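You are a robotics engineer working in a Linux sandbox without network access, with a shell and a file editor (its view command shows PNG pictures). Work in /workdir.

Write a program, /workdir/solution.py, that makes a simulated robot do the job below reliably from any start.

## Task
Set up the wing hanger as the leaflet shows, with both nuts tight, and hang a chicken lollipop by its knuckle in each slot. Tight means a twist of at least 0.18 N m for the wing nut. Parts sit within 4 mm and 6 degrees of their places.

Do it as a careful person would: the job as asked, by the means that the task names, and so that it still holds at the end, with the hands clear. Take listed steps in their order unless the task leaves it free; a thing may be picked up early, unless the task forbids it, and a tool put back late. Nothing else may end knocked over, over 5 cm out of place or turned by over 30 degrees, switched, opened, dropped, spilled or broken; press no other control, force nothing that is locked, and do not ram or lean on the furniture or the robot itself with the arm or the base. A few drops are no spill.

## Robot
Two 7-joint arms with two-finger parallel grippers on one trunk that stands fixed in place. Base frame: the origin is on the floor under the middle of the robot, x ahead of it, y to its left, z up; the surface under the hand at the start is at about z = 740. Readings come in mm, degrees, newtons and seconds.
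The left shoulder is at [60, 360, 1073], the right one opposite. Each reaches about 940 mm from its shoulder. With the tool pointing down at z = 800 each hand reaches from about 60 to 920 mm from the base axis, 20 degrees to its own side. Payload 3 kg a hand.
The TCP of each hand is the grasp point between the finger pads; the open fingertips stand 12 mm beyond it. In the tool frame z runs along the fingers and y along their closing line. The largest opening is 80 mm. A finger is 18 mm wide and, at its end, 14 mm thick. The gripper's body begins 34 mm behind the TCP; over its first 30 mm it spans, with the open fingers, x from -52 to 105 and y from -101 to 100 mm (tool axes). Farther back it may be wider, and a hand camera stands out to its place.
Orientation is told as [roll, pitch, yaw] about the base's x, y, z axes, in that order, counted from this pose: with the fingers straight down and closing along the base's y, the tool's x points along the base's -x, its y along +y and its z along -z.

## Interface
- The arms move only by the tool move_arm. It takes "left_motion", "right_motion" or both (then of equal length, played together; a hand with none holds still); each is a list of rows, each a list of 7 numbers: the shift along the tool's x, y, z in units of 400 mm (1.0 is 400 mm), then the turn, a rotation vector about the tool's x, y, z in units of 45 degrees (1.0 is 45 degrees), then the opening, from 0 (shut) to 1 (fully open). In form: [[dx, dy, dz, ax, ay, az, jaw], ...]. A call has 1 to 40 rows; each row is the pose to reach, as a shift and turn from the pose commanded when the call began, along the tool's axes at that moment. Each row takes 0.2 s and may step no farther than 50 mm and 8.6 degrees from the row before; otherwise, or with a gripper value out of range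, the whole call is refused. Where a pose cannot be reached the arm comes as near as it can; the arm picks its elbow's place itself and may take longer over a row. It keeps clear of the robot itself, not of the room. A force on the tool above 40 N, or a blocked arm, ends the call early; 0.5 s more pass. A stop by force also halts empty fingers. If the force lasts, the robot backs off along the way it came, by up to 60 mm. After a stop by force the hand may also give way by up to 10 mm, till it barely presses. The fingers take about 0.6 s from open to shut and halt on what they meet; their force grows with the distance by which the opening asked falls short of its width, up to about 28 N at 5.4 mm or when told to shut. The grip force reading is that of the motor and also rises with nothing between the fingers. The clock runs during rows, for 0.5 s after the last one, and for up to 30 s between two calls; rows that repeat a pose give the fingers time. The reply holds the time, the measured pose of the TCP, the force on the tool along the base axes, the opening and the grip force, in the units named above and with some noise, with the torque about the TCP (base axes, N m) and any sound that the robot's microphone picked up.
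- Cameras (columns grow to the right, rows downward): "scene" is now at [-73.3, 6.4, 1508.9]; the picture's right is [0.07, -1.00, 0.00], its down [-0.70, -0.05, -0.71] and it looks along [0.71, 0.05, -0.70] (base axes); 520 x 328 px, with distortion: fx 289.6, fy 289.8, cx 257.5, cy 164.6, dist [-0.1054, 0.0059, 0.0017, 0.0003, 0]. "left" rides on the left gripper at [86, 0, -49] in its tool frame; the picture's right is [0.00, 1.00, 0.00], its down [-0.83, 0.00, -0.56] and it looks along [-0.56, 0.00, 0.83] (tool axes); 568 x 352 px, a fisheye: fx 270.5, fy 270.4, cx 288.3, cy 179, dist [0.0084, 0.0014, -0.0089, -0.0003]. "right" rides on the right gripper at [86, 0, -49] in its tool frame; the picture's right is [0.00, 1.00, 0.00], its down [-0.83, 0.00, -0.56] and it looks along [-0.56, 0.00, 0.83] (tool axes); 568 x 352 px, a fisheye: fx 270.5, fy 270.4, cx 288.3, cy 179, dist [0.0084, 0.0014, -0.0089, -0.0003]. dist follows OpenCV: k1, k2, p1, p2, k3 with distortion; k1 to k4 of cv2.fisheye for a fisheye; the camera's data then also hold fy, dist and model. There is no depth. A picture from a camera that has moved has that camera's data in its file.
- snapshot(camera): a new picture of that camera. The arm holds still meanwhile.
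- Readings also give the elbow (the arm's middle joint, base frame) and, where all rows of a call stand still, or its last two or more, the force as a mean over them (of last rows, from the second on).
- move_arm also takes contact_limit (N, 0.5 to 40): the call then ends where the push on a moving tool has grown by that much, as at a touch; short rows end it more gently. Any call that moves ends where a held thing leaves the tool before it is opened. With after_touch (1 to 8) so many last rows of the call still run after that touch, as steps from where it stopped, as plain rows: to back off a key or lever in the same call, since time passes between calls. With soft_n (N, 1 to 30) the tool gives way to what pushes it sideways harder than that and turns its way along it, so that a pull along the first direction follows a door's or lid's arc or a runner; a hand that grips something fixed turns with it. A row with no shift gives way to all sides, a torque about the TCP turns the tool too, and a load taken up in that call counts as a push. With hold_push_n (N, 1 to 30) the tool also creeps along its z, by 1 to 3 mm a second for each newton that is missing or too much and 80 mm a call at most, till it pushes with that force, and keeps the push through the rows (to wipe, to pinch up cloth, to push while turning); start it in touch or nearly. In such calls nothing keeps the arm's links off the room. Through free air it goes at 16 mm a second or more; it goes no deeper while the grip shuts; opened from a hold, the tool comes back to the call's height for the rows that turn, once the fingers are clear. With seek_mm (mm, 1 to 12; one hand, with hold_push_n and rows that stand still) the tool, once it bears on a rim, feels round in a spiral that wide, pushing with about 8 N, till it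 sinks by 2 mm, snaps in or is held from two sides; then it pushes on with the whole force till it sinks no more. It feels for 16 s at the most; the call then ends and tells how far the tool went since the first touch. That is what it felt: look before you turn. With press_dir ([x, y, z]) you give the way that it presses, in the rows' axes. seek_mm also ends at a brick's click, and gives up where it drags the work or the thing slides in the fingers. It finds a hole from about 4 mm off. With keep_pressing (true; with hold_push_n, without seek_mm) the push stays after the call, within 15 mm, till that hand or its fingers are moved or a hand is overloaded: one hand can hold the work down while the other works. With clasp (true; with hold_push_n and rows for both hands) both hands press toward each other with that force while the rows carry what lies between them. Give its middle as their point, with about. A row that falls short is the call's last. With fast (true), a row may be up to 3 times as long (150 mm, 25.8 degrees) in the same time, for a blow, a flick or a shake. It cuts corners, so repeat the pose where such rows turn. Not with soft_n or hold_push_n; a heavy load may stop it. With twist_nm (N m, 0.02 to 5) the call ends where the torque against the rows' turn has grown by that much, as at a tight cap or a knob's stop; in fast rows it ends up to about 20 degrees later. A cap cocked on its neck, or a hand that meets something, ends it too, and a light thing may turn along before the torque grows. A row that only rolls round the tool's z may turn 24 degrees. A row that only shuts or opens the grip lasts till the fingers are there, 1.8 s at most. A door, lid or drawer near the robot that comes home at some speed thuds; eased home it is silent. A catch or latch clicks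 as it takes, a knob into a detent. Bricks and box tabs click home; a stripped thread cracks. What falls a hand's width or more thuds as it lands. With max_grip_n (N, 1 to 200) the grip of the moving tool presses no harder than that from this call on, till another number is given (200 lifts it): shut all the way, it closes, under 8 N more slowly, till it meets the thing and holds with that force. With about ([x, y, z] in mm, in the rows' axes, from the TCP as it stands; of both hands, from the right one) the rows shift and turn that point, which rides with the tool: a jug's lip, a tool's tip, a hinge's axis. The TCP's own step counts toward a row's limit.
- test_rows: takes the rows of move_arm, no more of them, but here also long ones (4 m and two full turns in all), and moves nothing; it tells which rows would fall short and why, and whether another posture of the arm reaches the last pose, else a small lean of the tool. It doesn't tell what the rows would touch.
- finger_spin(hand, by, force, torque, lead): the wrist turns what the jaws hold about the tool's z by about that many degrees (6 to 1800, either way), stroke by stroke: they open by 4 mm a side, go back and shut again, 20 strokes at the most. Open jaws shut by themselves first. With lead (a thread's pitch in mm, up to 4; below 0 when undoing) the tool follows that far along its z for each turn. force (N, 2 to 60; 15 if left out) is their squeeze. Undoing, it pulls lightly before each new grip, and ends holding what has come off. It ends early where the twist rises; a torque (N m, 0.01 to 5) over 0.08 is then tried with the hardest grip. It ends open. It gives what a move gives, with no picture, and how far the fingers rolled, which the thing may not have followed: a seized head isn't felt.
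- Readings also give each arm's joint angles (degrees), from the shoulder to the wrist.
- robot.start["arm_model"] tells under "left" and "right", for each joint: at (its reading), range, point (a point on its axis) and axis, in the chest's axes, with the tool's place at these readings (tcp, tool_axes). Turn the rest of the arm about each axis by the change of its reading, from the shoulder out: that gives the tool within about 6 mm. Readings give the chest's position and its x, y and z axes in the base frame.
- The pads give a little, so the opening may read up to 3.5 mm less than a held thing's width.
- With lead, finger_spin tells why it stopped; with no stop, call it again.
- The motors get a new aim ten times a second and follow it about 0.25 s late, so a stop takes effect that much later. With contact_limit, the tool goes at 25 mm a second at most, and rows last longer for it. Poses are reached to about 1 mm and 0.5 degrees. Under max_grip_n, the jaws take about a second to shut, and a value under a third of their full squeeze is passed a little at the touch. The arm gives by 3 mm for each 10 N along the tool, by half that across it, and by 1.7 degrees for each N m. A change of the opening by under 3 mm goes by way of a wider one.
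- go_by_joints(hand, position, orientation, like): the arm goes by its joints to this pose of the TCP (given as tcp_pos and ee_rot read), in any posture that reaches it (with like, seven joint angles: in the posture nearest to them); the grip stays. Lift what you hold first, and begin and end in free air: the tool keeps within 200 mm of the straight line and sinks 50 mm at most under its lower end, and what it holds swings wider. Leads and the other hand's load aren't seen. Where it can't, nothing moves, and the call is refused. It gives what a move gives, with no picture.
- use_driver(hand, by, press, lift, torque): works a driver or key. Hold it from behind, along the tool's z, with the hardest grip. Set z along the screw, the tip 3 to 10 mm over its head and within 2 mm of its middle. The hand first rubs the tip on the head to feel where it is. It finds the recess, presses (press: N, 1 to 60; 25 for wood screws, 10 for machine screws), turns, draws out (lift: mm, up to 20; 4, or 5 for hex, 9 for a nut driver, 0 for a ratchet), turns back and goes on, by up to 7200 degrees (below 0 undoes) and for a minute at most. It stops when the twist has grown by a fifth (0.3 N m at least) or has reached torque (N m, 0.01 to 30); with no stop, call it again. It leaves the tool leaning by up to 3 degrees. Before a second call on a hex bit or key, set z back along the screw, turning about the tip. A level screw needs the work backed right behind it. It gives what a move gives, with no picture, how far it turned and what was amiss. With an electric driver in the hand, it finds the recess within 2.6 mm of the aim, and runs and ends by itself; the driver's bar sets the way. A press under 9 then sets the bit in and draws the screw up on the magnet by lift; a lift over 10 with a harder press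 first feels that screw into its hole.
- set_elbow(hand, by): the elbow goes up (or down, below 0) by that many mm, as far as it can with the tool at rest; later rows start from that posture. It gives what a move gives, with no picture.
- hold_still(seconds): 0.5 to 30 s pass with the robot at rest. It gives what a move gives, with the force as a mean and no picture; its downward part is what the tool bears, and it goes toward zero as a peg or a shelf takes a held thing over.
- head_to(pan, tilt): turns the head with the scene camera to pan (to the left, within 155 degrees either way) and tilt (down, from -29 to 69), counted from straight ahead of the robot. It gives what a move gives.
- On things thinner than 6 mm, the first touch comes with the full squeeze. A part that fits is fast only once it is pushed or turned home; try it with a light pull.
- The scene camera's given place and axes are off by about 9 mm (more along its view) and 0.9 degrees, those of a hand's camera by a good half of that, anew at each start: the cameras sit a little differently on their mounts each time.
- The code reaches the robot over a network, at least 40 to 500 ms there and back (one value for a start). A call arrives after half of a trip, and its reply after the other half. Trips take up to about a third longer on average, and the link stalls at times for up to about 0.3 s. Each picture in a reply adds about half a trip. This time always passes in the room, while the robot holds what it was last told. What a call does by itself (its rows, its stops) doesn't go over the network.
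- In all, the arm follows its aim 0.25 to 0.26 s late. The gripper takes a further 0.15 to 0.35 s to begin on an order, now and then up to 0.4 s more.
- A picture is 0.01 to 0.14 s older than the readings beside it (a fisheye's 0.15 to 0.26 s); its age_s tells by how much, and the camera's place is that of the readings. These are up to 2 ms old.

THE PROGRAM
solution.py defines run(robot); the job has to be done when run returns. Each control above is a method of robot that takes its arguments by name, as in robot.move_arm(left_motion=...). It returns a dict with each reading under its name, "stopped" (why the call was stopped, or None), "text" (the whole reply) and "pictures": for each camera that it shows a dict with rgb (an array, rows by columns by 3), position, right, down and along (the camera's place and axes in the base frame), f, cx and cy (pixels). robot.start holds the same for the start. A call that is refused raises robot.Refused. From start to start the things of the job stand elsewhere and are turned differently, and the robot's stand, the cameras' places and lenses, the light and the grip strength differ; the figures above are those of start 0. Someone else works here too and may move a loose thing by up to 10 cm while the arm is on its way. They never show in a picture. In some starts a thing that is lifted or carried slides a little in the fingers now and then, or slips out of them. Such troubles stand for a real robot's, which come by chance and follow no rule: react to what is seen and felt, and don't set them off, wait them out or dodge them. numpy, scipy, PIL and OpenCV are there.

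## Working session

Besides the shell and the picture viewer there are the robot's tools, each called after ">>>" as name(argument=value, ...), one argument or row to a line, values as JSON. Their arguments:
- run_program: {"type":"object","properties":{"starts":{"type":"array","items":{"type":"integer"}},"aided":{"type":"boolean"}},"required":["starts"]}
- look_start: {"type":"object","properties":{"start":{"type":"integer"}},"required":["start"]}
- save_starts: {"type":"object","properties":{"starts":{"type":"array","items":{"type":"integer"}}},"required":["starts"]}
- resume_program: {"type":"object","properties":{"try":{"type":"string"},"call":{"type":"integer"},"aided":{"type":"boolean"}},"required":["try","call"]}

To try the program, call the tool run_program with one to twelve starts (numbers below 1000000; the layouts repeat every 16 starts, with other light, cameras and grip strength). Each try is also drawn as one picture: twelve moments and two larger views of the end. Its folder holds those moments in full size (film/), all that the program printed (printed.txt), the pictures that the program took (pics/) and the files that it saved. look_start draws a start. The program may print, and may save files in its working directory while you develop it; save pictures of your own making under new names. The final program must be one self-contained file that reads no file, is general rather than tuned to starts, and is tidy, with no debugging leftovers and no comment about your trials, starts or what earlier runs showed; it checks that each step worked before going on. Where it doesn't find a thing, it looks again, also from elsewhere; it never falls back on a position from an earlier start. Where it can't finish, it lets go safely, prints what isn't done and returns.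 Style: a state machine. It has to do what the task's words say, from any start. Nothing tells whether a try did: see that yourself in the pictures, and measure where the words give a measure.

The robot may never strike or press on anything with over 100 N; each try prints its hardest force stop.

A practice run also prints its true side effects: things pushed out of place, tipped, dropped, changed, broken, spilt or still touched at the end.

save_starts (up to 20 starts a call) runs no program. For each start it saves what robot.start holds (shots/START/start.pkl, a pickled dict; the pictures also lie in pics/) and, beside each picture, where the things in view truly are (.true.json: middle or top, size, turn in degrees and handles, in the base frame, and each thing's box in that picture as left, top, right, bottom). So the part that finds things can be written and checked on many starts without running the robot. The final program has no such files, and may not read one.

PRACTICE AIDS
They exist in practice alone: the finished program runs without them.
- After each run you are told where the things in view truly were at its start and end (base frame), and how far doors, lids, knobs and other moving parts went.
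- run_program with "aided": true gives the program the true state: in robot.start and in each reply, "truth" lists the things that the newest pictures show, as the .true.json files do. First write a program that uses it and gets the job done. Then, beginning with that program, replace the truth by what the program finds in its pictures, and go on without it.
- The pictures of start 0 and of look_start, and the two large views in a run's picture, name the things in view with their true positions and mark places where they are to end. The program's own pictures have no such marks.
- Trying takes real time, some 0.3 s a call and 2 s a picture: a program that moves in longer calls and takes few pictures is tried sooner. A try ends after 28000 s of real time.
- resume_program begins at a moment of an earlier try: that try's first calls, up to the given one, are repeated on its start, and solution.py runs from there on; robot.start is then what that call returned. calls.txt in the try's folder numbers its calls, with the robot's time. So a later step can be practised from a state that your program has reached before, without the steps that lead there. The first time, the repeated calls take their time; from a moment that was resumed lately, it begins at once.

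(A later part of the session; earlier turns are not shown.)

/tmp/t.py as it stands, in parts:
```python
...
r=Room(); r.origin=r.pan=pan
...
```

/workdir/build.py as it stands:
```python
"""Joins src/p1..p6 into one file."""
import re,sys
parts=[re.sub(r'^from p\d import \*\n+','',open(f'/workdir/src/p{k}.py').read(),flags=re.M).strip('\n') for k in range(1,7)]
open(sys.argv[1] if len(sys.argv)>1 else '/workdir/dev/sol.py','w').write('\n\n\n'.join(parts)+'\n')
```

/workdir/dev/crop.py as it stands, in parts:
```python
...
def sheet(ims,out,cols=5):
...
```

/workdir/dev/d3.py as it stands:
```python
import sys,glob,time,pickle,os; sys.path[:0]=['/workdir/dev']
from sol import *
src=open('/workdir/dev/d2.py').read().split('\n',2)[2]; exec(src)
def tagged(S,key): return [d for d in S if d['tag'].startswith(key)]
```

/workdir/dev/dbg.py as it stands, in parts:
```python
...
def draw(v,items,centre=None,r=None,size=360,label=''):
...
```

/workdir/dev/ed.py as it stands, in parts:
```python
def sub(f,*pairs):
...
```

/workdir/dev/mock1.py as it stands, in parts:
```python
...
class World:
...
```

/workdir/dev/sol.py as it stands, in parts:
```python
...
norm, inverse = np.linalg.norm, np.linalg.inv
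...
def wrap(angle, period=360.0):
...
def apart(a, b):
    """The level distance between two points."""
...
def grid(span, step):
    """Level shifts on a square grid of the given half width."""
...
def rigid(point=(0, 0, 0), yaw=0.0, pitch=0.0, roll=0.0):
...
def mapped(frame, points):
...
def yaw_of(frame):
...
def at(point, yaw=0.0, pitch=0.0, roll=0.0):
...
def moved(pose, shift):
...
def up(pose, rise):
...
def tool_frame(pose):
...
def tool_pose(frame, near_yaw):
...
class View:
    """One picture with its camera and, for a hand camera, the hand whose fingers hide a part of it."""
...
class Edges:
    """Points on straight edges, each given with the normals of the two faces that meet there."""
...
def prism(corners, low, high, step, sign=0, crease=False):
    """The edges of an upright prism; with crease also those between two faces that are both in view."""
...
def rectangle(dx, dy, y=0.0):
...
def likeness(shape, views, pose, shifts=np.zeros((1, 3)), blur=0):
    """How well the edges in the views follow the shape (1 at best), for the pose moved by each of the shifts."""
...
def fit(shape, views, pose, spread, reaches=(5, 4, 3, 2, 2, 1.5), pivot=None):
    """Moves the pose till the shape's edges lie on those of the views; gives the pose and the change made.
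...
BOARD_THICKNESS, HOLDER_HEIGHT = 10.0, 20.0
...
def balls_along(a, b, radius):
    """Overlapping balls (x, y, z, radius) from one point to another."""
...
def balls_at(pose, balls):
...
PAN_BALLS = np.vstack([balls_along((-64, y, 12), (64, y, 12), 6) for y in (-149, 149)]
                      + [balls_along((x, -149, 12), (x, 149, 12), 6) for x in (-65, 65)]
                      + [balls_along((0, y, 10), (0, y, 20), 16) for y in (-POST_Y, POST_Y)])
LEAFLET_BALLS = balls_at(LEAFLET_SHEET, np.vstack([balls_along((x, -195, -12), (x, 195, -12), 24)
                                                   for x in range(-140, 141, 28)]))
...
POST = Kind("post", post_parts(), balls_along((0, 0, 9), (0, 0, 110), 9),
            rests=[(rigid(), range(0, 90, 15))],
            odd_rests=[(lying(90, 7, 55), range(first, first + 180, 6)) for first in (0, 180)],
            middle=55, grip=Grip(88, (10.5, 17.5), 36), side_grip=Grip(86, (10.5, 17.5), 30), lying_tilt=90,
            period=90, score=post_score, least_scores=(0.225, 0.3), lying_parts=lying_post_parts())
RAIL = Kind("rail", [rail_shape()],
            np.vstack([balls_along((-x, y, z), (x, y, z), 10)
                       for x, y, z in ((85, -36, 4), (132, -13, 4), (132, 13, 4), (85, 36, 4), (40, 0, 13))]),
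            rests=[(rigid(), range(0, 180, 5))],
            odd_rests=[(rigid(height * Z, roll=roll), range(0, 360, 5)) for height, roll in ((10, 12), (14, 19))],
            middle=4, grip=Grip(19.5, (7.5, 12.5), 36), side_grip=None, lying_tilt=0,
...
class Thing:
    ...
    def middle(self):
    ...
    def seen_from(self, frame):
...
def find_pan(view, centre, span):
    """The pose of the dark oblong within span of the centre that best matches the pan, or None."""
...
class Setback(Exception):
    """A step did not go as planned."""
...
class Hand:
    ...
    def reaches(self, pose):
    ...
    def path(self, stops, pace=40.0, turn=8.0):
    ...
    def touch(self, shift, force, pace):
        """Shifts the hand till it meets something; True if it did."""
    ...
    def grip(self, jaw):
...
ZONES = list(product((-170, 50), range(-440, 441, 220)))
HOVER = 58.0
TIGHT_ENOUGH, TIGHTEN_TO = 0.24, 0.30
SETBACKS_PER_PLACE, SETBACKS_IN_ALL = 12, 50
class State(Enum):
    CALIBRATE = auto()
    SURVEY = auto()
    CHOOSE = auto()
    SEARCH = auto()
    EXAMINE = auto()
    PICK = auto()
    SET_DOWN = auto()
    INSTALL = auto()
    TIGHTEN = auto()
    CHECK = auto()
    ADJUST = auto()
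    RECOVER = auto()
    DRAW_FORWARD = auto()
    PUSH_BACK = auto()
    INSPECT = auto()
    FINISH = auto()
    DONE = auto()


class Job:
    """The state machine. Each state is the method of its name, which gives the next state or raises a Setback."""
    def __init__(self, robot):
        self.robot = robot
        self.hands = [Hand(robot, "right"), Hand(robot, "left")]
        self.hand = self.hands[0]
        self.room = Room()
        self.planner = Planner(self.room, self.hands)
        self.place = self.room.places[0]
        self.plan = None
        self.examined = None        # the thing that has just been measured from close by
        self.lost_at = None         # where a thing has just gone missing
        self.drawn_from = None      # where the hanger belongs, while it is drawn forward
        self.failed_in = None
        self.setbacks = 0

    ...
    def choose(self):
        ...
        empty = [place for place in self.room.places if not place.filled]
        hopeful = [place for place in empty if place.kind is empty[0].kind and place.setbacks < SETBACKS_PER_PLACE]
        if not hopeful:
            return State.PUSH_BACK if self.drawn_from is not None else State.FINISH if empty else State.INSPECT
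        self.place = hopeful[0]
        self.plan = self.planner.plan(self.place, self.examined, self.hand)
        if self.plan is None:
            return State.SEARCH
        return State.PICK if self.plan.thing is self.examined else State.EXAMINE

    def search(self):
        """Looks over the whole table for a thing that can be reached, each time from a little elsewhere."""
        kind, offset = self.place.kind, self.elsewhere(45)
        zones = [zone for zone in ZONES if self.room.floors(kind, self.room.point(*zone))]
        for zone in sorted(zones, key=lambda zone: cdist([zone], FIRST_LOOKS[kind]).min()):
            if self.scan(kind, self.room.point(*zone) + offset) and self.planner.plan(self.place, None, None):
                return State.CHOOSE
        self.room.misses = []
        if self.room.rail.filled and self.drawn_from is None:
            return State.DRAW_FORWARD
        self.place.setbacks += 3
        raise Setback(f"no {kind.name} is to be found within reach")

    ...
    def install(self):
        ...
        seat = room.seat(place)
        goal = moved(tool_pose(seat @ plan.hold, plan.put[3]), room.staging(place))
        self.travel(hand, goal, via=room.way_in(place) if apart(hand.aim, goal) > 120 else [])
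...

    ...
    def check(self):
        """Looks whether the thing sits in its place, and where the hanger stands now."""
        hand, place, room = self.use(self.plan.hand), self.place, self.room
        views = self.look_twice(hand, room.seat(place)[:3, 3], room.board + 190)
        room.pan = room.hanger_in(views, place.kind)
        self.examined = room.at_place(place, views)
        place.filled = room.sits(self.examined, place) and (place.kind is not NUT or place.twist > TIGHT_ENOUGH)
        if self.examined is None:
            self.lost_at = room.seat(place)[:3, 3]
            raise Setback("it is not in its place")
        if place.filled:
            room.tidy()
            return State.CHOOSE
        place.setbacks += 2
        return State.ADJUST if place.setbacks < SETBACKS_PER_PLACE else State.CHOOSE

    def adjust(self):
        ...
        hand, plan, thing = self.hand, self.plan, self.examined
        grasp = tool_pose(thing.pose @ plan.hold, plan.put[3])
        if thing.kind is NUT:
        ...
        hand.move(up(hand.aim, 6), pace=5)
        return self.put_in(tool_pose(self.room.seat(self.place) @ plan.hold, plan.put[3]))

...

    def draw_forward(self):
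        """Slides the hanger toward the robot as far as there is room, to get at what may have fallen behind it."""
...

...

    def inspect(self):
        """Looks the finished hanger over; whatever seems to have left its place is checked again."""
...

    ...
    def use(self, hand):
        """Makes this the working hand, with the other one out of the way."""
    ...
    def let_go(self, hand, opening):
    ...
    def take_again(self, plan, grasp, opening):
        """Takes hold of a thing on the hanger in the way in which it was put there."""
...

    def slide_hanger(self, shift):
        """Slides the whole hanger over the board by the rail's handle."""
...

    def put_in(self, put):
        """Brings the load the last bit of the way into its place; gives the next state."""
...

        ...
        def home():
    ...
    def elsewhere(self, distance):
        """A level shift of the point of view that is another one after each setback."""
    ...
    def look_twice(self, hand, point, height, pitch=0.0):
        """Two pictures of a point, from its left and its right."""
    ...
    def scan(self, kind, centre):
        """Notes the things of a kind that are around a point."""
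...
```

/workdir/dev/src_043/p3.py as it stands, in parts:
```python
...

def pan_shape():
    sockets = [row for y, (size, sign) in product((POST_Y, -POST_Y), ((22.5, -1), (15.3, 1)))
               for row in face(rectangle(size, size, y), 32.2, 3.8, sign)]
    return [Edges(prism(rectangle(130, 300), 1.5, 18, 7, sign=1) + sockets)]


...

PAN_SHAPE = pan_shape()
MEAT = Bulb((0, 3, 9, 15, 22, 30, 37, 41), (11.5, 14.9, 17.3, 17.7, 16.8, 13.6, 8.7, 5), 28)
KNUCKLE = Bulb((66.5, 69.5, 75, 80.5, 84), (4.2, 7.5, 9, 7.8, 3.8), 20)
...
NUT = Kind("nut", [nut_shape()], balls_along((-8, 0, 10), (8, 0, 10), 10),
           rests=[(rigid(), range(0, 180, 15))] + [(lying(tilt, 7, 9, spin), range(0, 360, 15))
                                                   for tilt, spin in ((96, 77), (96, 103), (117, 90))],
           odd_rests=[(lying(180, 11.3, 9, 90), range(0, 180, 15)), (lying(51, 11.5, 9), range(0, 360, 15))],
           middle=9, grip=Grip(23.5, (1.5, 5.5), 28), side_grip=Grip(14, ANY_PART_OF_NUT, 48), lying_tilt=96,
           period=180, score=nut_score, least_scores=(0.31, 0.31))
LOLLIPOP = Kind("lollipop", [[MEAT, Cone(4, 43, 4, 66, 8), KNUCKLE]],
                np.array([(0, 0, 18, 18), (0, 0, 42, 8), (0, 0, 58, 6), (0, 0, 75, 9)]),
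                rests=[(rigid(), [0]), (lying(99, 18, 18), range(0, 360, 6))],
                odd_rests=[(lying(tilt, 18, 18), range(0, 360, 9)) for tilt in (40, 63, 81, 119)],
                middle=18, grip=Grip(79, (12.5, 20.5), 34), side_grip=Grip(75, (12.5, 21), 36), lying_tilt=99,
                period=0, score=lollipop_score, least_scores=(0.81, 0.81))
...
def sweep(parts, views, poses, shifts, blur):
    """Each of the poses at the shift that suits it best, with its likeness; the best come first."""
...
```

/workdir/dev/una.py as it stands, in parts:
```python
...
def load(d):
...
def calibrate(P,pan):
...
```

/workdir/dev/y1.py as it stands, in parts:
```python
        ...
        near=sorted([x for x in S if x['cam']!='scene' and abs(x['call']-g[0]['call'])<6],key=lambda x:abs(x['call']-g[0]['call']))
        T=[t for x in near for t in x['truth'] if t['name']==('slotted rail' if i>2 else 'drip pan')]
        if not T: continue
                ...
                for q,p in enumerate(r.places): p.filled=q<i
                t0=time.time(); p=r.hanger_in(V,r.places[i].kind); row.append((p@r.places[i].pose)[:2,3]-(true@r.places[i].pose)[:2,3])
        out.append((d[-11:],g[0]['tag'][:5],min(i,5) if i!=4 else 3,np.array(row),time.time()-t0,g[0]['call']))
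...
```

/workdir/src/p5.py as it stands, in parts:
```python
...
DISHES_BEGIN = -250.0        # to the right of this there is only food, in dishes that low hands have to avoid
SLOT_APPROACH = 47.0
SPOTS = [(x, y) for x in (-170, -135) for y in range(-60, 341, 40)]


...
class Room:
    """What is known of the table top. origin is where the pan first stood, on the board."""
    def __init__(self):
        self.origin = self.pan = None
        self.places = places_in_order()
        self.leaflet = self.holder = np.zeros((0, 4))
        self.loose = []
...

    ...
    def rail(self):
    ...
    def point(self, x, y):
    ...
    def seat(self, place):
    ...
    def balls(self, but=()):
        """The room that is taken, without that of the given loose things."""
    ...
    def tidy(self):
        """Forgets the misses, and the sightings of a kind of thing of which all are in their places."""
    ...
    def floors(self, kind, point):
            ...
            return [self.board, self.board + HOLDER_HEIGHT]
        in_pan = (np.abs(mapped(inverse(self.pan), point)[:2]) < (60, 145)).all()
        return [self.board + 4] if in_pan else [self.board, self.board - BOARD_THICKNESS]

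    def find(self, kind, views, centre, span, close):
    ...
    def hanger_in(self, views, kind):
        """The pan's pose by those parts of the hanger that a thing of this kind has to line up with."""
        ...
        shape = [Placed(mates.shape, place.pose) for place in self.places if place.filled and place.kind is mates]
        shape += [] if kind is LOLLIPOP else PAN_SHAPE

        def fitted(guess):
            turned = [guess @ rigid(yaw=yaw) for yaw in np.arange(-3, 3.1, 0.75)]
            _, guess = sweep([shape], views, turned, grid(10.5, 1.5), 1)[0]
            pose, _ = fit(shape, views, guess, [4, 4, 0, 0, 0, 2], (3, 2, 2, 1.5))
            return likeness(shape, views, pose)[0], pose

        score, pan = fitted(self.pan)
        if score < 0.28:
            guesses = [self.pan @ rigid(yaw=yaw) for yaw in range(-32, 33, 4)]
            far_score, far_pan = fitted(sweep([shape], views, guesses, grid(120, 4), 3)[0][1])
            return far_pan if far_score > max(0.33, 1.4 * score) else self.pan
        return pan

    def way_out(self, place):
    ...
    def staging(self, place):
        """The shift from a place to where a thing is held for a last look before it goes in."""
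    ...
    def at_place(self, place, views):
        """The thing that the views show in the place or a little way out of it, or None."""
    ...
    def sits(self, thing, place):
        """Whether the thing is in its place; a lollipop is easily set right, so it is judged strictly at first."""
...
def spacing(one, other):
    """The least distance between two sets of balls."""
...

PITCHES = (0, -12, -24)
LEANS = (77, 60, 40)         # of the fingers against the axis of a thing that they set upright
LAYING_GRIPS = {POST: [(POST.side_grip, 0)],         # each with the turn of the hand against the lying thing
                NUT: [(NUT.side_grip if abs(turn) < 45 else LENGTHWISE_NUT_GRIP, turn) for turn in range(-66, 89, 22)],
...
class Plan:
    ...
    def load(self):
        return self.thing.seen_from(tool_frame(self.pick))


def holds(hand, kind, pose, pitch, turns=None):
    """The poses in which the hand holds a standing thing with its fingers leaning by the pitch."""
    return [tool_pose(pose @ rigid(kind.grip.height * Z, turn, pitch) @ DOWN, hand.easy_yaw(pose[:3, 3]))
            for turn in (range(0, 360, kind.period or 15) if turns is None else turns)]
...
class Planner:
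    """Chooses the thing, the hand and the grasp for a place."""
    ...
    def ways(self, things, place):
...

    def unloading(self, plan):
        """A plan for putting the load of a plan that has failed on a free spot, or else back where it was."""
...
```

```bash
cd /workdir; python3 - <<'E'
import sys; sys.path.insert(0,'dev')
from ed import sub
sub('src/p5.py','''        shape += [] if kind is LOLLIPOP else PAN_SHAPE

        def fitted(guess):
            turned = [guess @ rigid(yaw=yaw) for yaw in np.arange(-3, 3.1, 0.75)]
            _, guess = sweep([shape], views, turned, grid(10.5, 1.5), 1)[0]
            pose, _ = fit(shape, views, guess, [4, 4, 0, 0, 0, 2], (3, 2, 2, 1.5))
            return likeness(shape, views, pose)[0], pose

        score, pan = fitted(self.pan)
        if score < 0.28:
            guesses = [self.pan @ rigid(yaw=yaw) for yaw in range(-32, 33, 4)]
            far_score, far_pan = fitted(sweep([shape], views, guesses, grid(120, 4), 3)[0][1])
            return far_pan if far_score > max(0.33, 1.4 * score) else self.pan
        return pan
''','''        shape += {NUT: PAN_FRONT, LOLLIPOP: []}.get(kind, PAN_SHAPE)

        def swept(guess, turn, span, step):
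            turned = [guess @ rigid(yaw=yaw) for yaw in np.linspace(-turn, turn, 17)]
            return sweep([shape], views, turned, grid(span, step), 0.75 * step)[0][1]

        def fitted(guess):
            pose, _ = fit(shape, views, guess, [4, 4, 0, 0, 0, 2])
            return likeness(shape, views, pose)[0], pose

        score, pan = fitted(self.pan)
        near_score, near_pan = fitted(swept(self.pan, 4, 12, 1.5))
        if near_score > max(0.33, 1.1 * score):
            return near_pan
        if score < 0.28:
            far_score, far_pan = fitted(swept(swept(self.pan, 32, 120, 4), 4, 6, 1.5))
            return far_pan if far_score > max(0.33, 1.4 * score) else self.pan
        return pan
''')
sub('src/p3.py','''def pan_shape():
    sockets''','''def pan_edges():
    sockets''','''    return [Edges(prism(rectangle(130, 300), 1.5, 18, 7, sign=1) + sockets)]''','''    return prism(rectangle(130, 300), 1.5, 18, 7, sign=1) + sockets''',
'''PAN_SHAPE = pan_shape()
''','''PAN_SHAPE = [Edges(pan_edges())]
PAN_FRONT = [Edges([row for row in pan_edges() if row[0][0] < 0])]       # what the rail does not hide of it
''')
sub('dev/y1.py',"p=r.hanger_in(V,r.places[i].kind)","p=r.hanger_in(V,m.NUT if i==2 and m is sol else r.places[i].kind) if i!=2 or m is sol else prior","if i>2 else","if i>=2 else")
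E
python3 build.py; (python3 dev/y1.py /tmp/o1.pkl runs/042* runs/036* runs/033* runs/031* & python3 dev/y1.py /tmp/o2.pkl runs/034* runs/035* runs/032* runs/030*; wait); python3 /tmp/r.py; python3 /tmp/t.py | cut -c1-120
```

```text
check 0 18 mean [0.6 0.6 1.4 0.6] max [1.  1.  6.2 1. ] t 0.27 diff 0.0
check 1 19 mean [0.7 0.7 2.1 0.7] max [1.5 1.5 6.9 1.5] t 0.32 diff 0.0
check 2 18 mean [0.  0.9 5.  0.9] max [0.  2.2 5.  2.1] t 0.14 diff 2.2
check 3 28 mean [1.1 1.1 1.4 1.1] max [3.2 3.1 4.  3.1] t 0.34 diff 0.2
check 5 38 mean [0.7 0.7 1.2 0.7] max [2.1 2.1 5.6 2.1] t 0.26 diff 0.0
insta 0 18 mean [0.6 0.6 1.9 0.6] max [1.2 1.2 4.8 1.2] t 0.13 diff 0.0
insta 1 18 mean [0.5 0.5 0.5 0.5] max [0.9 0.9 0.9 0.9] t 0.14 diff 0.0
insta 3 26 mean [1.1 1.  1.5 1.1] max [2.4 2.5 4.3 2.4] t 0.18 diff 0.8
insta 5 52 mean [0.8 0.8 1.7 1.3] max [2.3 2.3 6.3 5.7] t 0.20 diff 0.0
/042_start3 insta 5 399 [ 0.8  0.3  0.8  0.3  0.5 -4.9  0.5 -4.9]
/042_start3 insta 5 485 [0.  0.  0.  0.  1.8 5.5 1.8 5.5]
036_start65 insta 5 671 [ 0.7 -0.2  0.7 -0.2 -0.9 -4.5 -0.9 -4.5]
036_start71 insta 5 488 [ 0.   0.4  0.   0.4  2.  -4.8  2.  -4.8]
036_start71 insta 5 513 [0.  0.  0.  0.  0.7 3.9 0.7 3.9]
034_start79 check 3 422 [ 2.6 -1.9  2.5 -1.8  2.6 -1.9  2.5 -1.8]
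035_start76 insta 5 782 [ 0.   0.   0.   0.  -2.4  4.8 -2.4  4.8]
[581.2  59.9 751. ] 0.08919800277847258 [ 7.1  4.  -7.9  0.3 -0.3  0.2] [ 0.4 -3.5  6.1  0.2 -0.2 -0.1]
(209, 211) [ 0.3 -1. ] 0.0 0.42 | pan [-0.   0.1] -0.0 0.38 | rail [ 0.9 -1.1] 0.0 0.51 [562.8  18.5 942.9  -0.2  -0.5  
(266,) [-0.1 -0.7] 0.2 0.45 | pan [-1.   0.1] 0.2 0.41 | rail [-0.2 -0.6] 0.4 0.52 [582.4 -68.1 916.9 -29.3  -0.4   0.1]
(356, 358) [-3.9  2.4] -1.0 0.42 | pan [-2.4  2.2] -1.8 0.36 | rail [-4.4  2.2] -0.7 0.52 [ 563.8 -107.9  942.9    0.1  
q (array([-1. , -0.2,  0.3]), array([0.3]))
b (array([-1.1,  0. ,  0.3]), array([0.3]))
(397,) [-4.5  1.8] -0.9 0.42 | pan [-8.3  2.4] 0.6 0.37 | rail [-4.5  1.8] -0.9 0.46 [580.4 -63.  916.9 -29.   -0.2   0.
(410, 412) [-4.   2.2] -1.4 0.61 | pan [-3.9  2.3] -1.4 0.61 | rail [-3.9  2.3] -1.4 0.00 [427.  157.2 864.5  -0.1  -0.5
(424,) [-4.7  2. ] -0.8 0.44 | pan [-6.5  2.5] -0.2 0.40 | rail [-4.9  1.8] -0.7 0.46 [576.9 -64.5 917.  -29.3  -0.4   0
(436,) [-4.4  1.7] -0.5 0.43 | pan [-5.7  2. ] -0.2 0.40 | rail [-5.3  1.6] -0.1 0.49 [576.7 -61.4 914.8 -30.2  -0.1   0
```

```bash
cd /workdir; cat dev/mock1.py; cat dev/cover2.py
```

```text
"""Logic test: kinematic robot, perception replaced by truth."""
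import sys,pickle,json,glob,time; sys.path[:0]=['/workdir/dev']
import sol,kin; from sol import *
ARM={h:kin.Arm(h) for h in('left','right')}
np.set_printoptions(precision=0,suppress=True,linewidth=200)
K={'hanger post':(POST,58.5),'slotted rail':(RAIL,11),'wing nut':(NUT,10),'chicken lollipop':(LOLLIPOP,42)}
class World:
    class Refused(Exception): pass
    def __init__(s,k,spin=0,drop=None):
        s.start=pickle.load(open(f'/workdir/shots/{k}/start.pkl','rb')); s.r=dict(s.start); A={}; s.drop=drop; s.lifts=0
        for f in glob.glob(f'/workdir/shots/{k}/pics/*.true.json'):
            d=json.load(open(f))
            for t in (d if isinstance(d,list) else d.get('things',d)): A[tuple(t['centre'])]=t
        s.things=[]; s.pan=rigid(np.mean([t['centre'] for t in A.values() if 'post' in t['name']],0)+[10,-215,-58])
        for t in A.values():
            if t['name'] in K:
                kind,h=K[t['name']]; p=rigid(t['centre'],t['yaw']+(spin-90 if t['tilt']>20 else 0),t['tilt'] if t['tilt']>20 else 0)@rigid((0,0,-h)); s.things.append(Thing(kind,p,1))
        s.held={}; s.notes=[]; s.pics=s.calls=0; s.strokes=0; s.tq=0; s.minc=99; s.ey=(0,); s.lo=999; s.q={h:np.array(s.r[h+'_joint angles']) for h in ARM}; s.lim=(999,); s.gbj=[]
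    def go_by_joints(s,hand,position,orientation,like):
        F=tool_frame(at(position,*orientation[::-1])); A=ARM[hand]; q=A.step(np.array(like),F); q0=s.q[hand]; s.calls+=1
        s.gbj.append((s.calls,int(max(norm(A.fk(x)[0][:3,3]-F[:3,3]) for x in np.linspace(q0,q,7))),int(position[2]))); s.q[hand]=q; s.r=dict(s.r); s.r[hand+'_joint angles']=list(q); s.r['time']+=2; return s.r
    def head_to(s,**k): return s.r
    def snapshot(s,camera): s.pics+=1; return {'pictures':{camera:None}}
    def move_arm(s,**k):
        h='left' if 'left_motion' in k else 'right'; rows=np.array(k[h+'_motion']); assert 1<=len(rows)<=40; H=[x for x in s.job.hands if x.side==h][0]; s.calls+=1
        F=tool_frame(at(s.r[h+'_tcp_pos'],*s.r[h+'_ee_rot'][::-1])); L=F; stop=None; s.r=dict(s.r); yaw=H.aim[3]; jaw=rows[-1,6]*80; held=s.held.get(h)
        for r in rows:
            G=F@nudge(np.r_[r[:3]*400,r[3:6]*45]); D=inverse(L)@G; L=G; s.r['time']+=.2
            rv=Rotation.from_matrix(D[:3,:3]).as_rotvec(degrees=True); assert norm(D[:3,3])<=50 and (norm(rv)<=8.6 or norm(rv[:2])<.01 and norm(rv)<=24),(D,rv)
            p=tool_pose(G,yaw); yaw=p[3]
            s.q[h]=ARM[h].step(ARM[h].step(s.q[h],G@nudge(np.r_[-D[:3,3]/2,-rv/2]),n=1),G,n=1); P=ARM[h].fk(s.q[h])[1]; s.r[h+'_joint angles']=list(s.q[h]); s.r[h+'_elbow']=list(P[3])
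            m=np.minimum(s.q[h]-ARM[h].R[:,0],ARM[h].R[:,1]-s.q[h]); s.lim=min(s.lim,(int(m.min()),h[0],int(m.argmin())+1,s.calls))
            if h=='left': s.ey=max(s.ey,(int(P[3,1]),int(P[4,1]-s.pan[1,3]),s.calls,str(p))); s.lo=min(s.lo,int(P[3,1]))
            if H.slack(p)<0 or abs(H.winding(p))>158: s.notes.append('REACH %s %s %d %d'%(h,p,H.slack(p),H.winding(p)))
            if held: held[0].pose=G@held[1]
            if held and s.drop==s.lifts and p[2]>900:
                s.drop=None; t=held[0]; rest=(t.kind.odd_rests if t.kind in(POST,NUT) else t.kind.rests)[-1][0]; t.pose=rigid((s.pan[0,3]-130,p[1],750),77)@rest; held=None; s.held[h]=None; s.r[h+'_finger_gap']=0; stop='the held thing left the tool'; break
            o=[t.balls for t in s.things if not(held and t is held[0]) and not (s.job.plan and apart(t.middle,p)<70 and t.kind is s.job.plan.thing.kind and min(norm(t.balls[:,:3]-p[:3],axis=1))<25 or apart(t.middle,p)<10)]
            c=clearance(np.vstack(o),p,max(jaw,s.r[h+'_finger_gap'] if held else 0),tips=p[2]<850)
            if c<0: s.notes.append('HIT %s %s %d'%(h,p,c))
            if 'contact_limit' in k and D[2,3]!=0 and G[2,3]<F[2,3]-1:
                if held:
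                    t=held[0]; q=t.pose[:3,3]-s.pan[:3,3]; floor={POST:4,RAIL:104,NUT:114,LOLLIPOP:40}[t.kind] if abs(q[0])<35 and abs(q[1])<130 else None
                    if (q[2]<=floor if floor else t.bottom<=750): stop='touch'; break
            if 'twist_nm' in k and s.strokes>12: stop='twist'; break
        s.r[h+'_ft_torque']=[0,0,0]
        if 'twist_nm' in k and held: s.strokes+=1; held[0].pose[2,3]=max(858,held[0].pose[2,3]-.5); held[1]=inverse(G)@held[0].pose; s.tq=.1
        elif held and s.strokes>12: s.tq+=.025; s.r[h+'_ft_torque']=[0,0,s.tq]
        if jaw==0 and not held and not stop and H.jaw>0:
            t=min(s.things,key=lambda t:min(norm(t.balls[:,:3]-p[:3],axis=1)-t.balls[:,3])); ok=min(norm(t.balls[:,:3]-p[:3],axis=1)-t.balls[:,3])<9
            if ok: s.held[h]=[t,inverse(G)@t.pose]
            if p[2]<860: s.strokes=0; s.lifts+=1
            s.r[h+'_finger_gap']=np.mean(s.job.plan.grip.gaps)*ok
        elif jaw>0:
            s.r[h+'_finger_gap']=jaw
            if held:
                t=held[0]; s.held[h]=None
                if 20<tilt_of(t.pose)<65: t.pose=rigid((*t.middle[:2],750),33)
        s.r[h+'_tcp_pos']=list(p[:3]); s.r[h+'_ee_rot']=list(p[3:][::-1]); s.r['text']=''; s.r['stopped']=stop; s.r['time']+=.9; return s.r
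def go(k,spin=0,drop=None,verbose=False):
    w=World(k,spin,drop)
    class V:
        def __init__(s,pic,mount=None,pose=None,gap=0): s.tool=None if pose is None else tool_frame(pose)
    V.eye=np.array([0,0,3000.]); sol.View=V; sol.find_pan=lambda *a:w.pan; sol.find_leaflet=lambda *a:w.pan@rigid((150,0,-10),10)
    sol.fit=lambda shape,views,pose,spread,*a,**k:(pose,np.zeros(len(spread))); sol.likeness=lambda *a:np.ones(1)
    sol.detect=lambda kind,groups,views,c,span,taken,floors,close:[Thing(t.kind,t.pose.copy(),1) for t in w.things if t.kind is kind and np.abs(t.middle-c)[:2].max()<span and t.bottom<765 and (norm(taken[:,:3]-t.middle,axis=1)>taken[:,3]+3).all()]
    sol.Room.at_place=lambda r,pl,views:next((Thing(t.kind,r.seat(pl)) for t in w.things if t.kind is pl.kind and norm(t.pose[:3,3]-r.seat(pl)[:3,3])<8),None)
    log=[]
    class J(Job):
        def pick(s):
            p=s.plan; log.append('%s%s%s(%d,%d>%d,%d)'%(p.hand.side[0].upper(),p.thing.kind.name[0],'' if not p.result else '~relay' if p.thing.upright else '~stand' if p.result.upright else '~lay',*p.pick[3:5],*p.put[3:5])); return super().pick()
        def search(s): log.append('SEARCH'); return super().search()
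    t0=time.time(); w.job=J(w); out=sys.stdout; import io; sys.stdout=io.StringIO()
    try: w.job.run()
    finally: txt=sys.stdout.getvalue(); sys.stdout=out
    print(k,spin,w.pan[:2,3],'%ds %d calls %d pics cpu %d'%(w.r['time'],w.calls,w.pics,time.time()-t0),' '.join(l for l in log if verbose or '~' in l or 'S' in l),'' if txt.startswith('The hanger') else txt[:300],w.notes[:3] or '',len(w.notes) or '','\n     elbow',w.lo,w.ey,'wall-elbow',int(w.pan[1,3]+600-w.ey[0]),'limit',w.lim,'gbj',len(w.gbj),sorted(w.gbj,key=lambda g:-g[1])[:2])
if __name__=='__main__':
    for k in eval(sys.argv[1]): go(*(k if isinstance(k,tuple) else (k,)),verbose=len(sys.argv)>2)
"""Map of where a lying thing near the hanger can be taken."""
import sys; sys.path[:0]=['/workdir/dev']
import sol,mock1; from sol import *
kind={'nut':NUT,'lollipop':LOLLIPOP}[sys.argv[1]]; k=int(sys.argv[2]); n=int(sys.argv[3])
w=mock1.World(k); j=Job(w); r=j.room; r.origin=r.pan=w.pan; r.leaflet=balls_at(w.pan@rigid((float(sys.argv[4]),0,-10),0),LEAFLET_BALLS)
feet=[t.pose[:3,3] for t in w.things if t.kind is POST]; r.holder=balls_along(*feet,24)
for q,p in enumerate(r.places): p.filled=q<n
print('pan',w.pan[:2,3])
for x in (135,115,95,45,20,-20,-35,-45,-85,-100,-115):
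    row=[]
    for y in (175,110,60,0,-60,-110,-175):
        ok=tot=0
        for a in range(0,360,45):
            z=754 if abs(x)<62 and abs(y)<147 else 750 if x<100 else 740
            t=Thing(kind,rigid((w.pan[0,3]+x,w.pan[1,3]+y,z),a+10)@kind.rests[1][0],1); r.loose=[]
            if spacing(r.balls(),t.balls)<-6: continue
            r.loose=[t]; tot+=1; ok+=next(j.planner.rightings(t),None) is not None
        row.append('%d/%d'%(ok,tot))
    print('%4d'%x,*row,flush=True)
```

```bash
cd /workdir; python3 - <<'E'
import sys; sys.path.insert(0,'dev')
from ed import sub
sub('src/p5.py',
'''        self.origin = self.pan = None
''','''        self.origin = self.pan = None
        self.home = None            # where the pan belongs, while the hanger is slid away from there
''',
'''        in_pan = (np.abs(mapped(inverse(self.pan), point)[:2]) < (60, 145)).all()
        return [self.board + 4] if in_pan else [self.board, self.board - BOARD_THICKNESS]
''','''        return [self.board + 4] if self.in_pan(point) else [self.board, self.board - BOARD_THICKNESS]

    def in_pan(self, point):
        return (np.abs(mapped(inverse(self.pan), point)[:2]) < (60, 145)).all()
''',
'''PITCHES = (0, -12, -24)
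''','''PITCHES = (0, -12, -24)
HOME, FORWARD, BACK = 0, -115, 60        # how far the hanger may be slid over the board
''',
'''        return self.thing.seen_from(tool_frame(self.pick))
''','''        return self.thing.seen_from(tool_frame(self.pick))

    def grasp(self, pose):
        """The hand's pose when it holds a thing in the given pose as it does for putting it into its place."""
        return tool_pose(pose @ self.hold, self.put[3])
''',
'''    def unloading(self, plan):''','''    def slid_pan(self, shift):
        """The pan's pose once the hanger is slid toward a shift from its home, as far as there is room and reach."""
        room, plan = self.room, self.room.rail.plan
        pan, handle = balls_at(room.pan, PAN_BALLS), up(plan.grasp(room.seat(room.rail)), HOVER)
        around = [room.leaflet, room.holder] + [thing.balls for thing in room.loose if not room.in_pan(thing.middle)]
        around = [(balls, min(8, spacing(pan, balls) - 3)) for balls in around if len(balls)]
        goal, pose = mapped(room.pan if room.home is None else room.home, (shift, 0, 0)), room.pan
        for step in np.linspace(0, goal - room.pan[:3, 3], 30):
            blocked = any(spacing(pan + [*step, 0], balls) < least for balls, least in around)
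            if blocked or not plan.hand.reaches(moved(handle, step)):
                break
            pose = rigid(step) @ room.pan
        return pose

    def roomier_pan(self, place):
        """A pose of the pan at which the hanger leaves the hand room at a thing for the place, or None."""
        for shift in (HOME, FORWARD, BACK) if self.room.rail.filled else ():
            room = copy(self.room)
            room.pan = self.slid_pan(shift)
            things = [thing for thing in room.things(place.kind) if not self.room.in_pan(thing.middle)]
            if apart(room.pan[:3, 3], self.room.pan[:3, 3]) > 15 and Planner(room, self.hands).ways(things, place):
                return room.pan
        return None

    def unloading(self, plan):''',
'''SLOT_APPROACH = 47.0
''','''SLOT_APPROACH = 47.0
HOVER = 58.0
''')
s=open('src/p6.py').read()
a=s.index('    def draw_forward(self):'); b=s.index('    def inspect(self):')
s=s[:a]+'''    def slide_hanger(self):
        """Slides the whole hanger over the board by the rail's handle: away from a fallen thing, or back home."""
        room, plan = self.room, self.room.rail.plan
        hand = self.use(plan.hand)
        room.home = room.pan if room.home is None else room.home
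        self.place.setbacks += 1
        room.pan = room.hanger_in(self.look_twice(hand, room.pan[:3, 3], room.board + 190), NUT)
        self.take_again(plan, plan.grasp(room.seat(room.rail)), plan.grip.opening)
        start = hand.pose
        hand.touch((self.pan_goal - room.pan)[:3, 3] * [1, 1, 0], 18, pace=4)
        room.pan = rigid((hand.pose - start)[:3] * [1, 1, 0]) @ room.pan
        self.let_go(hand, plan.grip.opening)
        room.pan = room.hanger_in(self.look_twice(hand, room.pan[:3, 3], room.board + 190), NUT)
        if apart(room.pan[:3, 3], self.pan_goal[:3, 3]) > 12:
            raise Setback("the hanger does not slide as far as it should")
        if apart(room.pan[:3, 3], room.home[:3, 3]) <= 12:
            room.home = None
        return State.CHOOSE

'''+s[b:]
a=s.index('    def slide_hanger(self, shift):'); b=s.index('    def put_in(self, put):')
s=s[:a]+'''    def can_slide(self, shift):
        """Aims to slide the hanger to a shift from its home; False if it cannot get much nearer to there."""
        self.pan_goal = self.planner.slid_pan(shift) if self.room.rail.filled else self.room.pan
        return apart(self.pan_goal[:3, 3], self.room.pan[:3, 3]) > 12

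'''+s[b:]
open('src/p6.py','w').write(s)
sub('src/p6.py','HOVER = 58.0\n','',
'''    DRAW_FORWARD = auto()
    PUSH_BACK = auto()
''','''    SLIDE_HANGER = auto()
''',
'''        self.drawn_from = None      # where the hanger belongs, while it is drawn forward
''','''        self.pan_goal = None        # where the hanger is to be slid to
''',
'''        if not hopeful:
            return State.PUSH_BACK if self.drawn_from is not None else State.FINISH if empty else State.INSPECT
''','''        if not hopeful and self.can_slide(HOME):
            return State.SLIDE_HANGER
        if not hopeful:
            return State.FINISH if empty else State.INSPECT
''',
'''        if self.plan is None:
            return State.SEARCH
''','''        if self.plan is None:
            self.pan_goal, self.examined = self.planner.roomier_pan(self.place), None
            return State.SEARCH if self.pan_goal is None else State.SLIDE_HANGER
''',
'''        """Looks over the whole table for a thing that can be reached, each time from a little elsewhere."""
        kind, offset = self.place.kind, self.elsewhere(45)
''','''        """Looks over the table for a thing within reach, each time from a little elsewhere; then behind the hanger."""
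        kind, offset, planner = self.place.kind, self.elsewhere(45), self.planner
''',
'''            if self.scan(kind, self.room.point(*zone) + offset) and self.planner.plan(self.place, None, None):
                return State.CHOOSE
        self.room.misses = []
        if self.room.rail.filled and self.drawn_from is None:
            return State.DRAW_FORWARD
''','''            found = self.scan(kind, self.room.point(*zone) + offset)
            if found and (planner.plan(self.place, None, None) or planner.roomier_pan(self.place) is not None):
                return State.CHOOSE
        self.room.misses = []
        if self.can_slide(FORWARD):
            return State.SLIDE_HANGER
''',
'''        goal = moved(tool_pose(seat @ plan.hold, plan.put[3]), room.staging(place))''','''        goal = moved(plan.grasp(seat), room.staging(place))''',
'''        grasp = tool_pose(thing.pose @ plan.hold, plan.put[3])''','''        grasp = plan.grasp(thing.pose)''',
'''self.put_in(tool_pose(self.room.seat(self.place) @ plan.hold, plan.put[3]))''','''self.put_in(plan.grasp(self.room.seat(self.place)))''',
'''        """Looks whether the thing sits in its place, and where the hanger stands now."""
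        hand, place, room = self.use(self.plan.hand), self.place, self.room
        views = self.look_twice(hand, room.seat(place)[:3, 3], room.board + 190)
        room.pan = room.hanger_in(views, place.kind)
        self.examined = room.at_place(place, views)
        place.filled = room.sits(self.examined, place) and (place.kind is not NUT or place.twist > TIGHT_ENOUGH)
        if self.examined is None:
            self.lost_at = room.seat(place)[:3, 3]
            raise Setback("it is not in its place")
        if place.filled:
            room.tidy()
            return State.CHOOSE
''','''        """Looks where the hanger stands now and whether the thing sits in its place, if need be from elsewhere too.

        A nut that has taken the full twist is on its stud, even if it does not stand out from the rail.
        """
        hand, place, room = self.use(self.plan.hand), self.place, self.room
        for aside in ((0, 0, 0), (45, 0, 0), (-35, 25, 0)):
            views = self.look_twice(hand, room.seat(place)[:3, 3] + aside, room.board + 190)
            room.pan = room.hanger_in(views, NUT if place.kind is RAIL else place.kind)
            self.examined = room.at_place(place, views)
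            if self.examined:
                break
        place.filled = room.sits(self.examined, place)
        if place.kind is NUT:
            place.filled = place.twist > TIGHT_ENOUGH and (place.filled or self.examined is None)
        if place.filled:
            room.tidy()
            return State.CHOOSE
        if self.examined is None:
            self.lost_at = room.seat(place)[:3, 3]
            raise Setback("it is not in its place")
''')
E
python3 build.py; grep -n "drawn_from\|DRAW_\|PUSH_" src/*.py; awk 'length>120' dev/sol.py
cat > dev/cover4.py <<'E'
"""Random lying things near the hanger: is there a way?"""
import sys; sys.path[:0]=['/workdir/dev']
import sol,mock1,time; from sol import *
LEAF={2:(158,48,-9),14:(158,84,0),15:(146,-6,0),5:(122,-30,0),10:(170,-18,9),12:(140,96,-3),1:(152,-84,-3),6:(176,-6,-6),7:(164,78,-9),0:(150,0,10),4:(150,0,0),3:(176,54,-6)}
def setup(k,n):
    w=mock1.World(k); j=Job(w); r=j.room; r.origin=r.pan=w.pan; l=LEAF[k]; r.leaflet=balls_at(w.pan@rigid((l[0],l[1],-10),l[2]),LEAFLET_BALLS)
    feet=[t.pose[:3,3] for t in w.things if t.kind is POST]; r.holder=balls_along(*feet,24); r.loose=[t for t in w.things if t.kind is not POST]
    r.places[0].filled=r.places[1].filled=True; r.rail.plan=j.planner.plan(r.rail,None,None)
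    for q,p in enumerate(r.places): p.filled=q<n
    r.loose=sorted(r.things(LOLLIPOP),key=lambda t:t.middle[1])[:8*(n<5)]
    return w,j,r
def d(p): return p.hand.side[0].upper()+p.thing.kind.name[0]+('' if not p.result else '~r' if p.thing.upright else '~s' if p.result.upright else '~l')
def solve(j,n):
    r=j.room; o=[]
    for _ in range(9):
        p=j.planner.plan(r.places[n],None,None)
        if p is None:
            g=j.planner.roomier_pan(r.places[n])
            if g is None: return False,o
            r.home=r.origin; r.pan=g; o.append('S%d'%(g[0,3]-r.origin[0,3])); continue
        o.append(d(p))
        if not p.result: return True,o
        r.loose.remove(p.thing); r.loose.append(p.result)
    return False,o
if __name__=='__main__':
  rng=np.random.default_rng(int(sys.argv[2])); kind={'n':NUT,'l':LOLLIPOP}[sys.argv[1]]; T=time.time(); ok=tot=0; sl=0
  while time.time()-T<float(sys.argv[3]):
    k=int(rng.choice(list(LEAF))); n=int(rng.integers(3,5) if kind is NUT else rng.integers(9,13)); w,j,r=setup(k,n)
    while True:
        x,y,a=rng.uniform(-130,130),rng.uniform(-200,200),rng.uniform(0,360)
        t=Thing(kind,rigid((w.pan[0,3]+x,w.pan[1,3]+y,750 if x<100 else 740),a)@kind.rests[1][0],1)
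        if not r.in_pan(t.middle) and -4<spacing(r.balls(),t.balls) and spacing(balls_at(r.pan,PAN_BALLS),t.balls)<rng.choice([4,40]): break
    r.loose.append(t); t0=time.time(); good,o=solve(j,n); ok+=good; tot+=1; sl+=good and any(s[0]=='S' for s in o)
    if not good: print(k,w.pan[:2,3],LEAF[k][0],'n',n,'at %d %d dir %d'%(x,y,wrap(a)),o,'%.0fs'%(time.time()-t0),flush=True)
  print(kind.name,ok,'of',tot,'slid',sl)
E
(python3 dev/cover4.py l 1 100 > /tmp/a.txt & python3 dev/cover4.py n 1 100 >/tmp/b.txt; wait); cat /tmp/a.txt /tmp/b.txt
```

```text
4 [730. -90.] 150 n 9 at 100 64 dir 88 [] 0s
12 [580.  10.] 140 n 12 at 118 118 dir -118 [] 0s
1 [580.  10.] 152 n 11 at 111 -106 dir -98 [] 0s
0 [730.  60.] 150 n 10 at 110 -171 dir 56 [] 0s
lollipop 75 of 79 slid 27
12 [580.  10.] 140 n 3 at 97 -11 dir 98 [] 0s
4 [730. -90.] 150 n 3 at 86 -174 dir -62 [] 0s
12 [580.  10.] 140 n 4 at 90 -150 dir -95 [] 0s
0 [730.  60.] 150 n 4 at 122 -85 dir -90 [] 0s
6 [680. -40.] 176 n 3 at 117 -138 dir -176 [] 0s
1 [580.  10.] 152 n 4 at 27 -186 dir 154 ['Rl~r', 'Rl~r', 'Rl~r', 'Rl~r', 'S-35', 'Ln~l', 'Ln~s'] 7s
6 [680. -40.] 176 n 3 at 105 -160 dir 135 [] 0s
10 [580.  60.] 170 n 3 at 112 -135 dir -64 [] 0s
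4 [730. -90.] 150 n 3 at 84 120 dir 119 [] 0s
1 [580.  10.] 152 n 4 at 21 -171 dir -136 [] 0s
15 [680. 110.] 146 n 3 at 122 84 dir -46 [] 0s
0 [730.  60.] 150 n 3 at 107 -141 dir -9 [] 0s
5 [580.  60.] 122 n 3 at 105 -190 dir 3 [] 0s
5 [580.  60.] 122 n 3 at 93 -76 dir 125 [] 0s
15 [680. 110.] 146 n 3 at 121 -41 dir 75 [] 0s
2 [680. -40.] 158 n 3 at 0 -169 dir -23 ['Rl~r', 'Rl~r', 'Rl~r', 'Rl~r'] 4s
3 [730.  10.] 176 n 3 at -82 -84 dir 15 [] 0s
nut 40 of 57 slid 22
```

```bash
cd /workdir; cat > /tmp/t3.py <<'E'
import sys; sys.path[:0]=['/workdir/dev']
from una import *
P=load('/workdir/runs/043_start116'); pan=calibrate(P,rigid((730,-90,750))); print(pan[:3,3],yaw_of(pan))
pickle.dump((P,pan),open('/tmp/p116.pkl','wb'))
r=Room(); r.origin=r.pan=pan; ims=[]
for p in r.places[:3]: p.filled=True
for k,p in P.items():
    q=p['pose']-at(pan[:3,3]); kind=None
    if k<190: continue
    if abs(q[0])<8 and abs(abs(q[1])-125)<8 and 160<q[2]<175: kind=NUT
    if abs(abs(q[0])-74)<6 and 125<q[2]<140: kind=LOLLIPOP
    if kind:
        p['gap']=3 if kind is NUT else 15; v=mk(p); h=r.hanger_in([v],kind); print(k,kind.name,p['cam'],q,(h-pan)[:2,3],'%.1f'%yaw_of(h))
        if kind is NUT or q[0]<0: ims.append(draw(v,[],p['pose'][:3]-[0,0,25],50,280,str(k)))
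sheet(ims,'a.png',4)
P=load('/workdir/runs/043_start117'); K=list(P)[:30]
print([(k,P[k]['cam'][0]) for k in K])
for i in (0,7,14):
    V=[View(P[k],np.zeros(6),P[k]['pose'],80) for k in K[i:i+7]]; p0=find_pan(V[0],np.array([580,60,750.]),110)
    p,ch=fit(PAN_SHAPE,V,p0,[20,20,10,0,0,5,10,10,10,1,1,1],(16,12,8,5,3,2,2,1.5)); print(p0[:3,3],p[:3,3],ch,[round(likeness(PAN_SHAPE,[v],p)[0],2) for v in V])
E
python3 /tmp/t3.py
```

```text
[729.1 -88.8 749.9] -0.032952351543272605
256 nut right [  -0.8 -125.6  165.    32.2   -0.2    0.1] [0.  0.5] -0.1
269 nut right [  -1.2 -124.2  163.9   32.6   -0.1    0.6] [ 0.5 -0.3] -0.2
367 nut right [  1.2 123.5 165.5  50.3  -0.2   0.3] [ 0.1 -0.7] -0.8
502 lollipop right [ 74.6  65.7 135.   -0.4 -12.2   0.2] [-1.2 -1.8] -0.8
533 lollipop right [ 73.7  20.8 133.   15.  -12.2   0.1] [0. 0.] -0.0
563 lollipop right [ 73.3 -24.7 134.3  -0.1  -0.    0.6] [-0.2 -2.2] 0.2
593 lollipop right [ 74.8 -72.1 133.4   0.1  -0.3   0. ] [-0.5 -2.6] 0.4
622 lollipop right [-75.2  66.8 133.8   0.3  -0.3   0. ] [ 0.6 -2.7] -0.3
655 lollipop right [-73.8  18.9 134.2  -0.1   0.    0.1] [ 1.3 -3.1] -0.2
688 lollipop right [-74.2 -26.1 134.4  -0.   -0.2   0.3] [ 1.2 -1.9] -0.1
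704 lollipop right [-74.1 -26.2 133.9  -0.4  -0.1  -0.1] [ 1.9 -1.5] -0.2
795 lollipop right [-74.8 -70.7 131.9  -0.1  -0.1   0.1] [ 0.9 -0.7] 0.0
[(13, 'r'), (16, 'r'), (20, 'r'), (23, 'r'), (26, 'r'), (28, 'r'), (32, 'r'), (49, 'r'), (52, 'r'), (56, 'r'), (59, 'r'), (62, 'r'), (64, 'r'), (69, 'r'), (79, 'l'), (82, 'l'), (85, 'l'), (89, 'l'), (93, 'l'), (95, 'l'), (99, 'l'), (106, 'l'), (109, 'l'), (112, 'l'), (114, 'l'), (117, 'l'), (120, 'l'), (127, 'r'), (130, 'r'), (134, 'r')]
[524.2 -28.3 750. ] [532.6 -24.9 750.2] [ 8.4  3.4  0.2  0.   0.  -0.8  1.9 -0.3 -4.3 -1.1  0.5  0.6] [np.float64(0.16), np.float64(0.13), np.float64(0.17), np.float64(0.15), np.float64(0.09), np.float64(0.12), np.float64(0.17)]
[523.6 -28.5 750. ] [531.9 -28.  751.1] [ 8.2  0.5  1.1  0.   0.   0.3 -3.8  3.8 -1.4 -0.4  1.  -0.3] [np.float64(0.17), np.float64(0.08), np.float64(0.13), np.float64(0.13), np.float64(0.09), np.float64(0.09), np.float64(0.07)]
[566.   50.5 750. ] [580.3  59.4 750.2] [14.3  8.9  0.2  0.   0.  -0.1  2.3 -5.5  7.4 -0.6  0.2 -0.1] [np.float64(0.84), np.float64(0.82), np.float64(0.83), np.float64(0.79), np.float64(0.77), np.float64(0.78), np.float64(0.73)]
```

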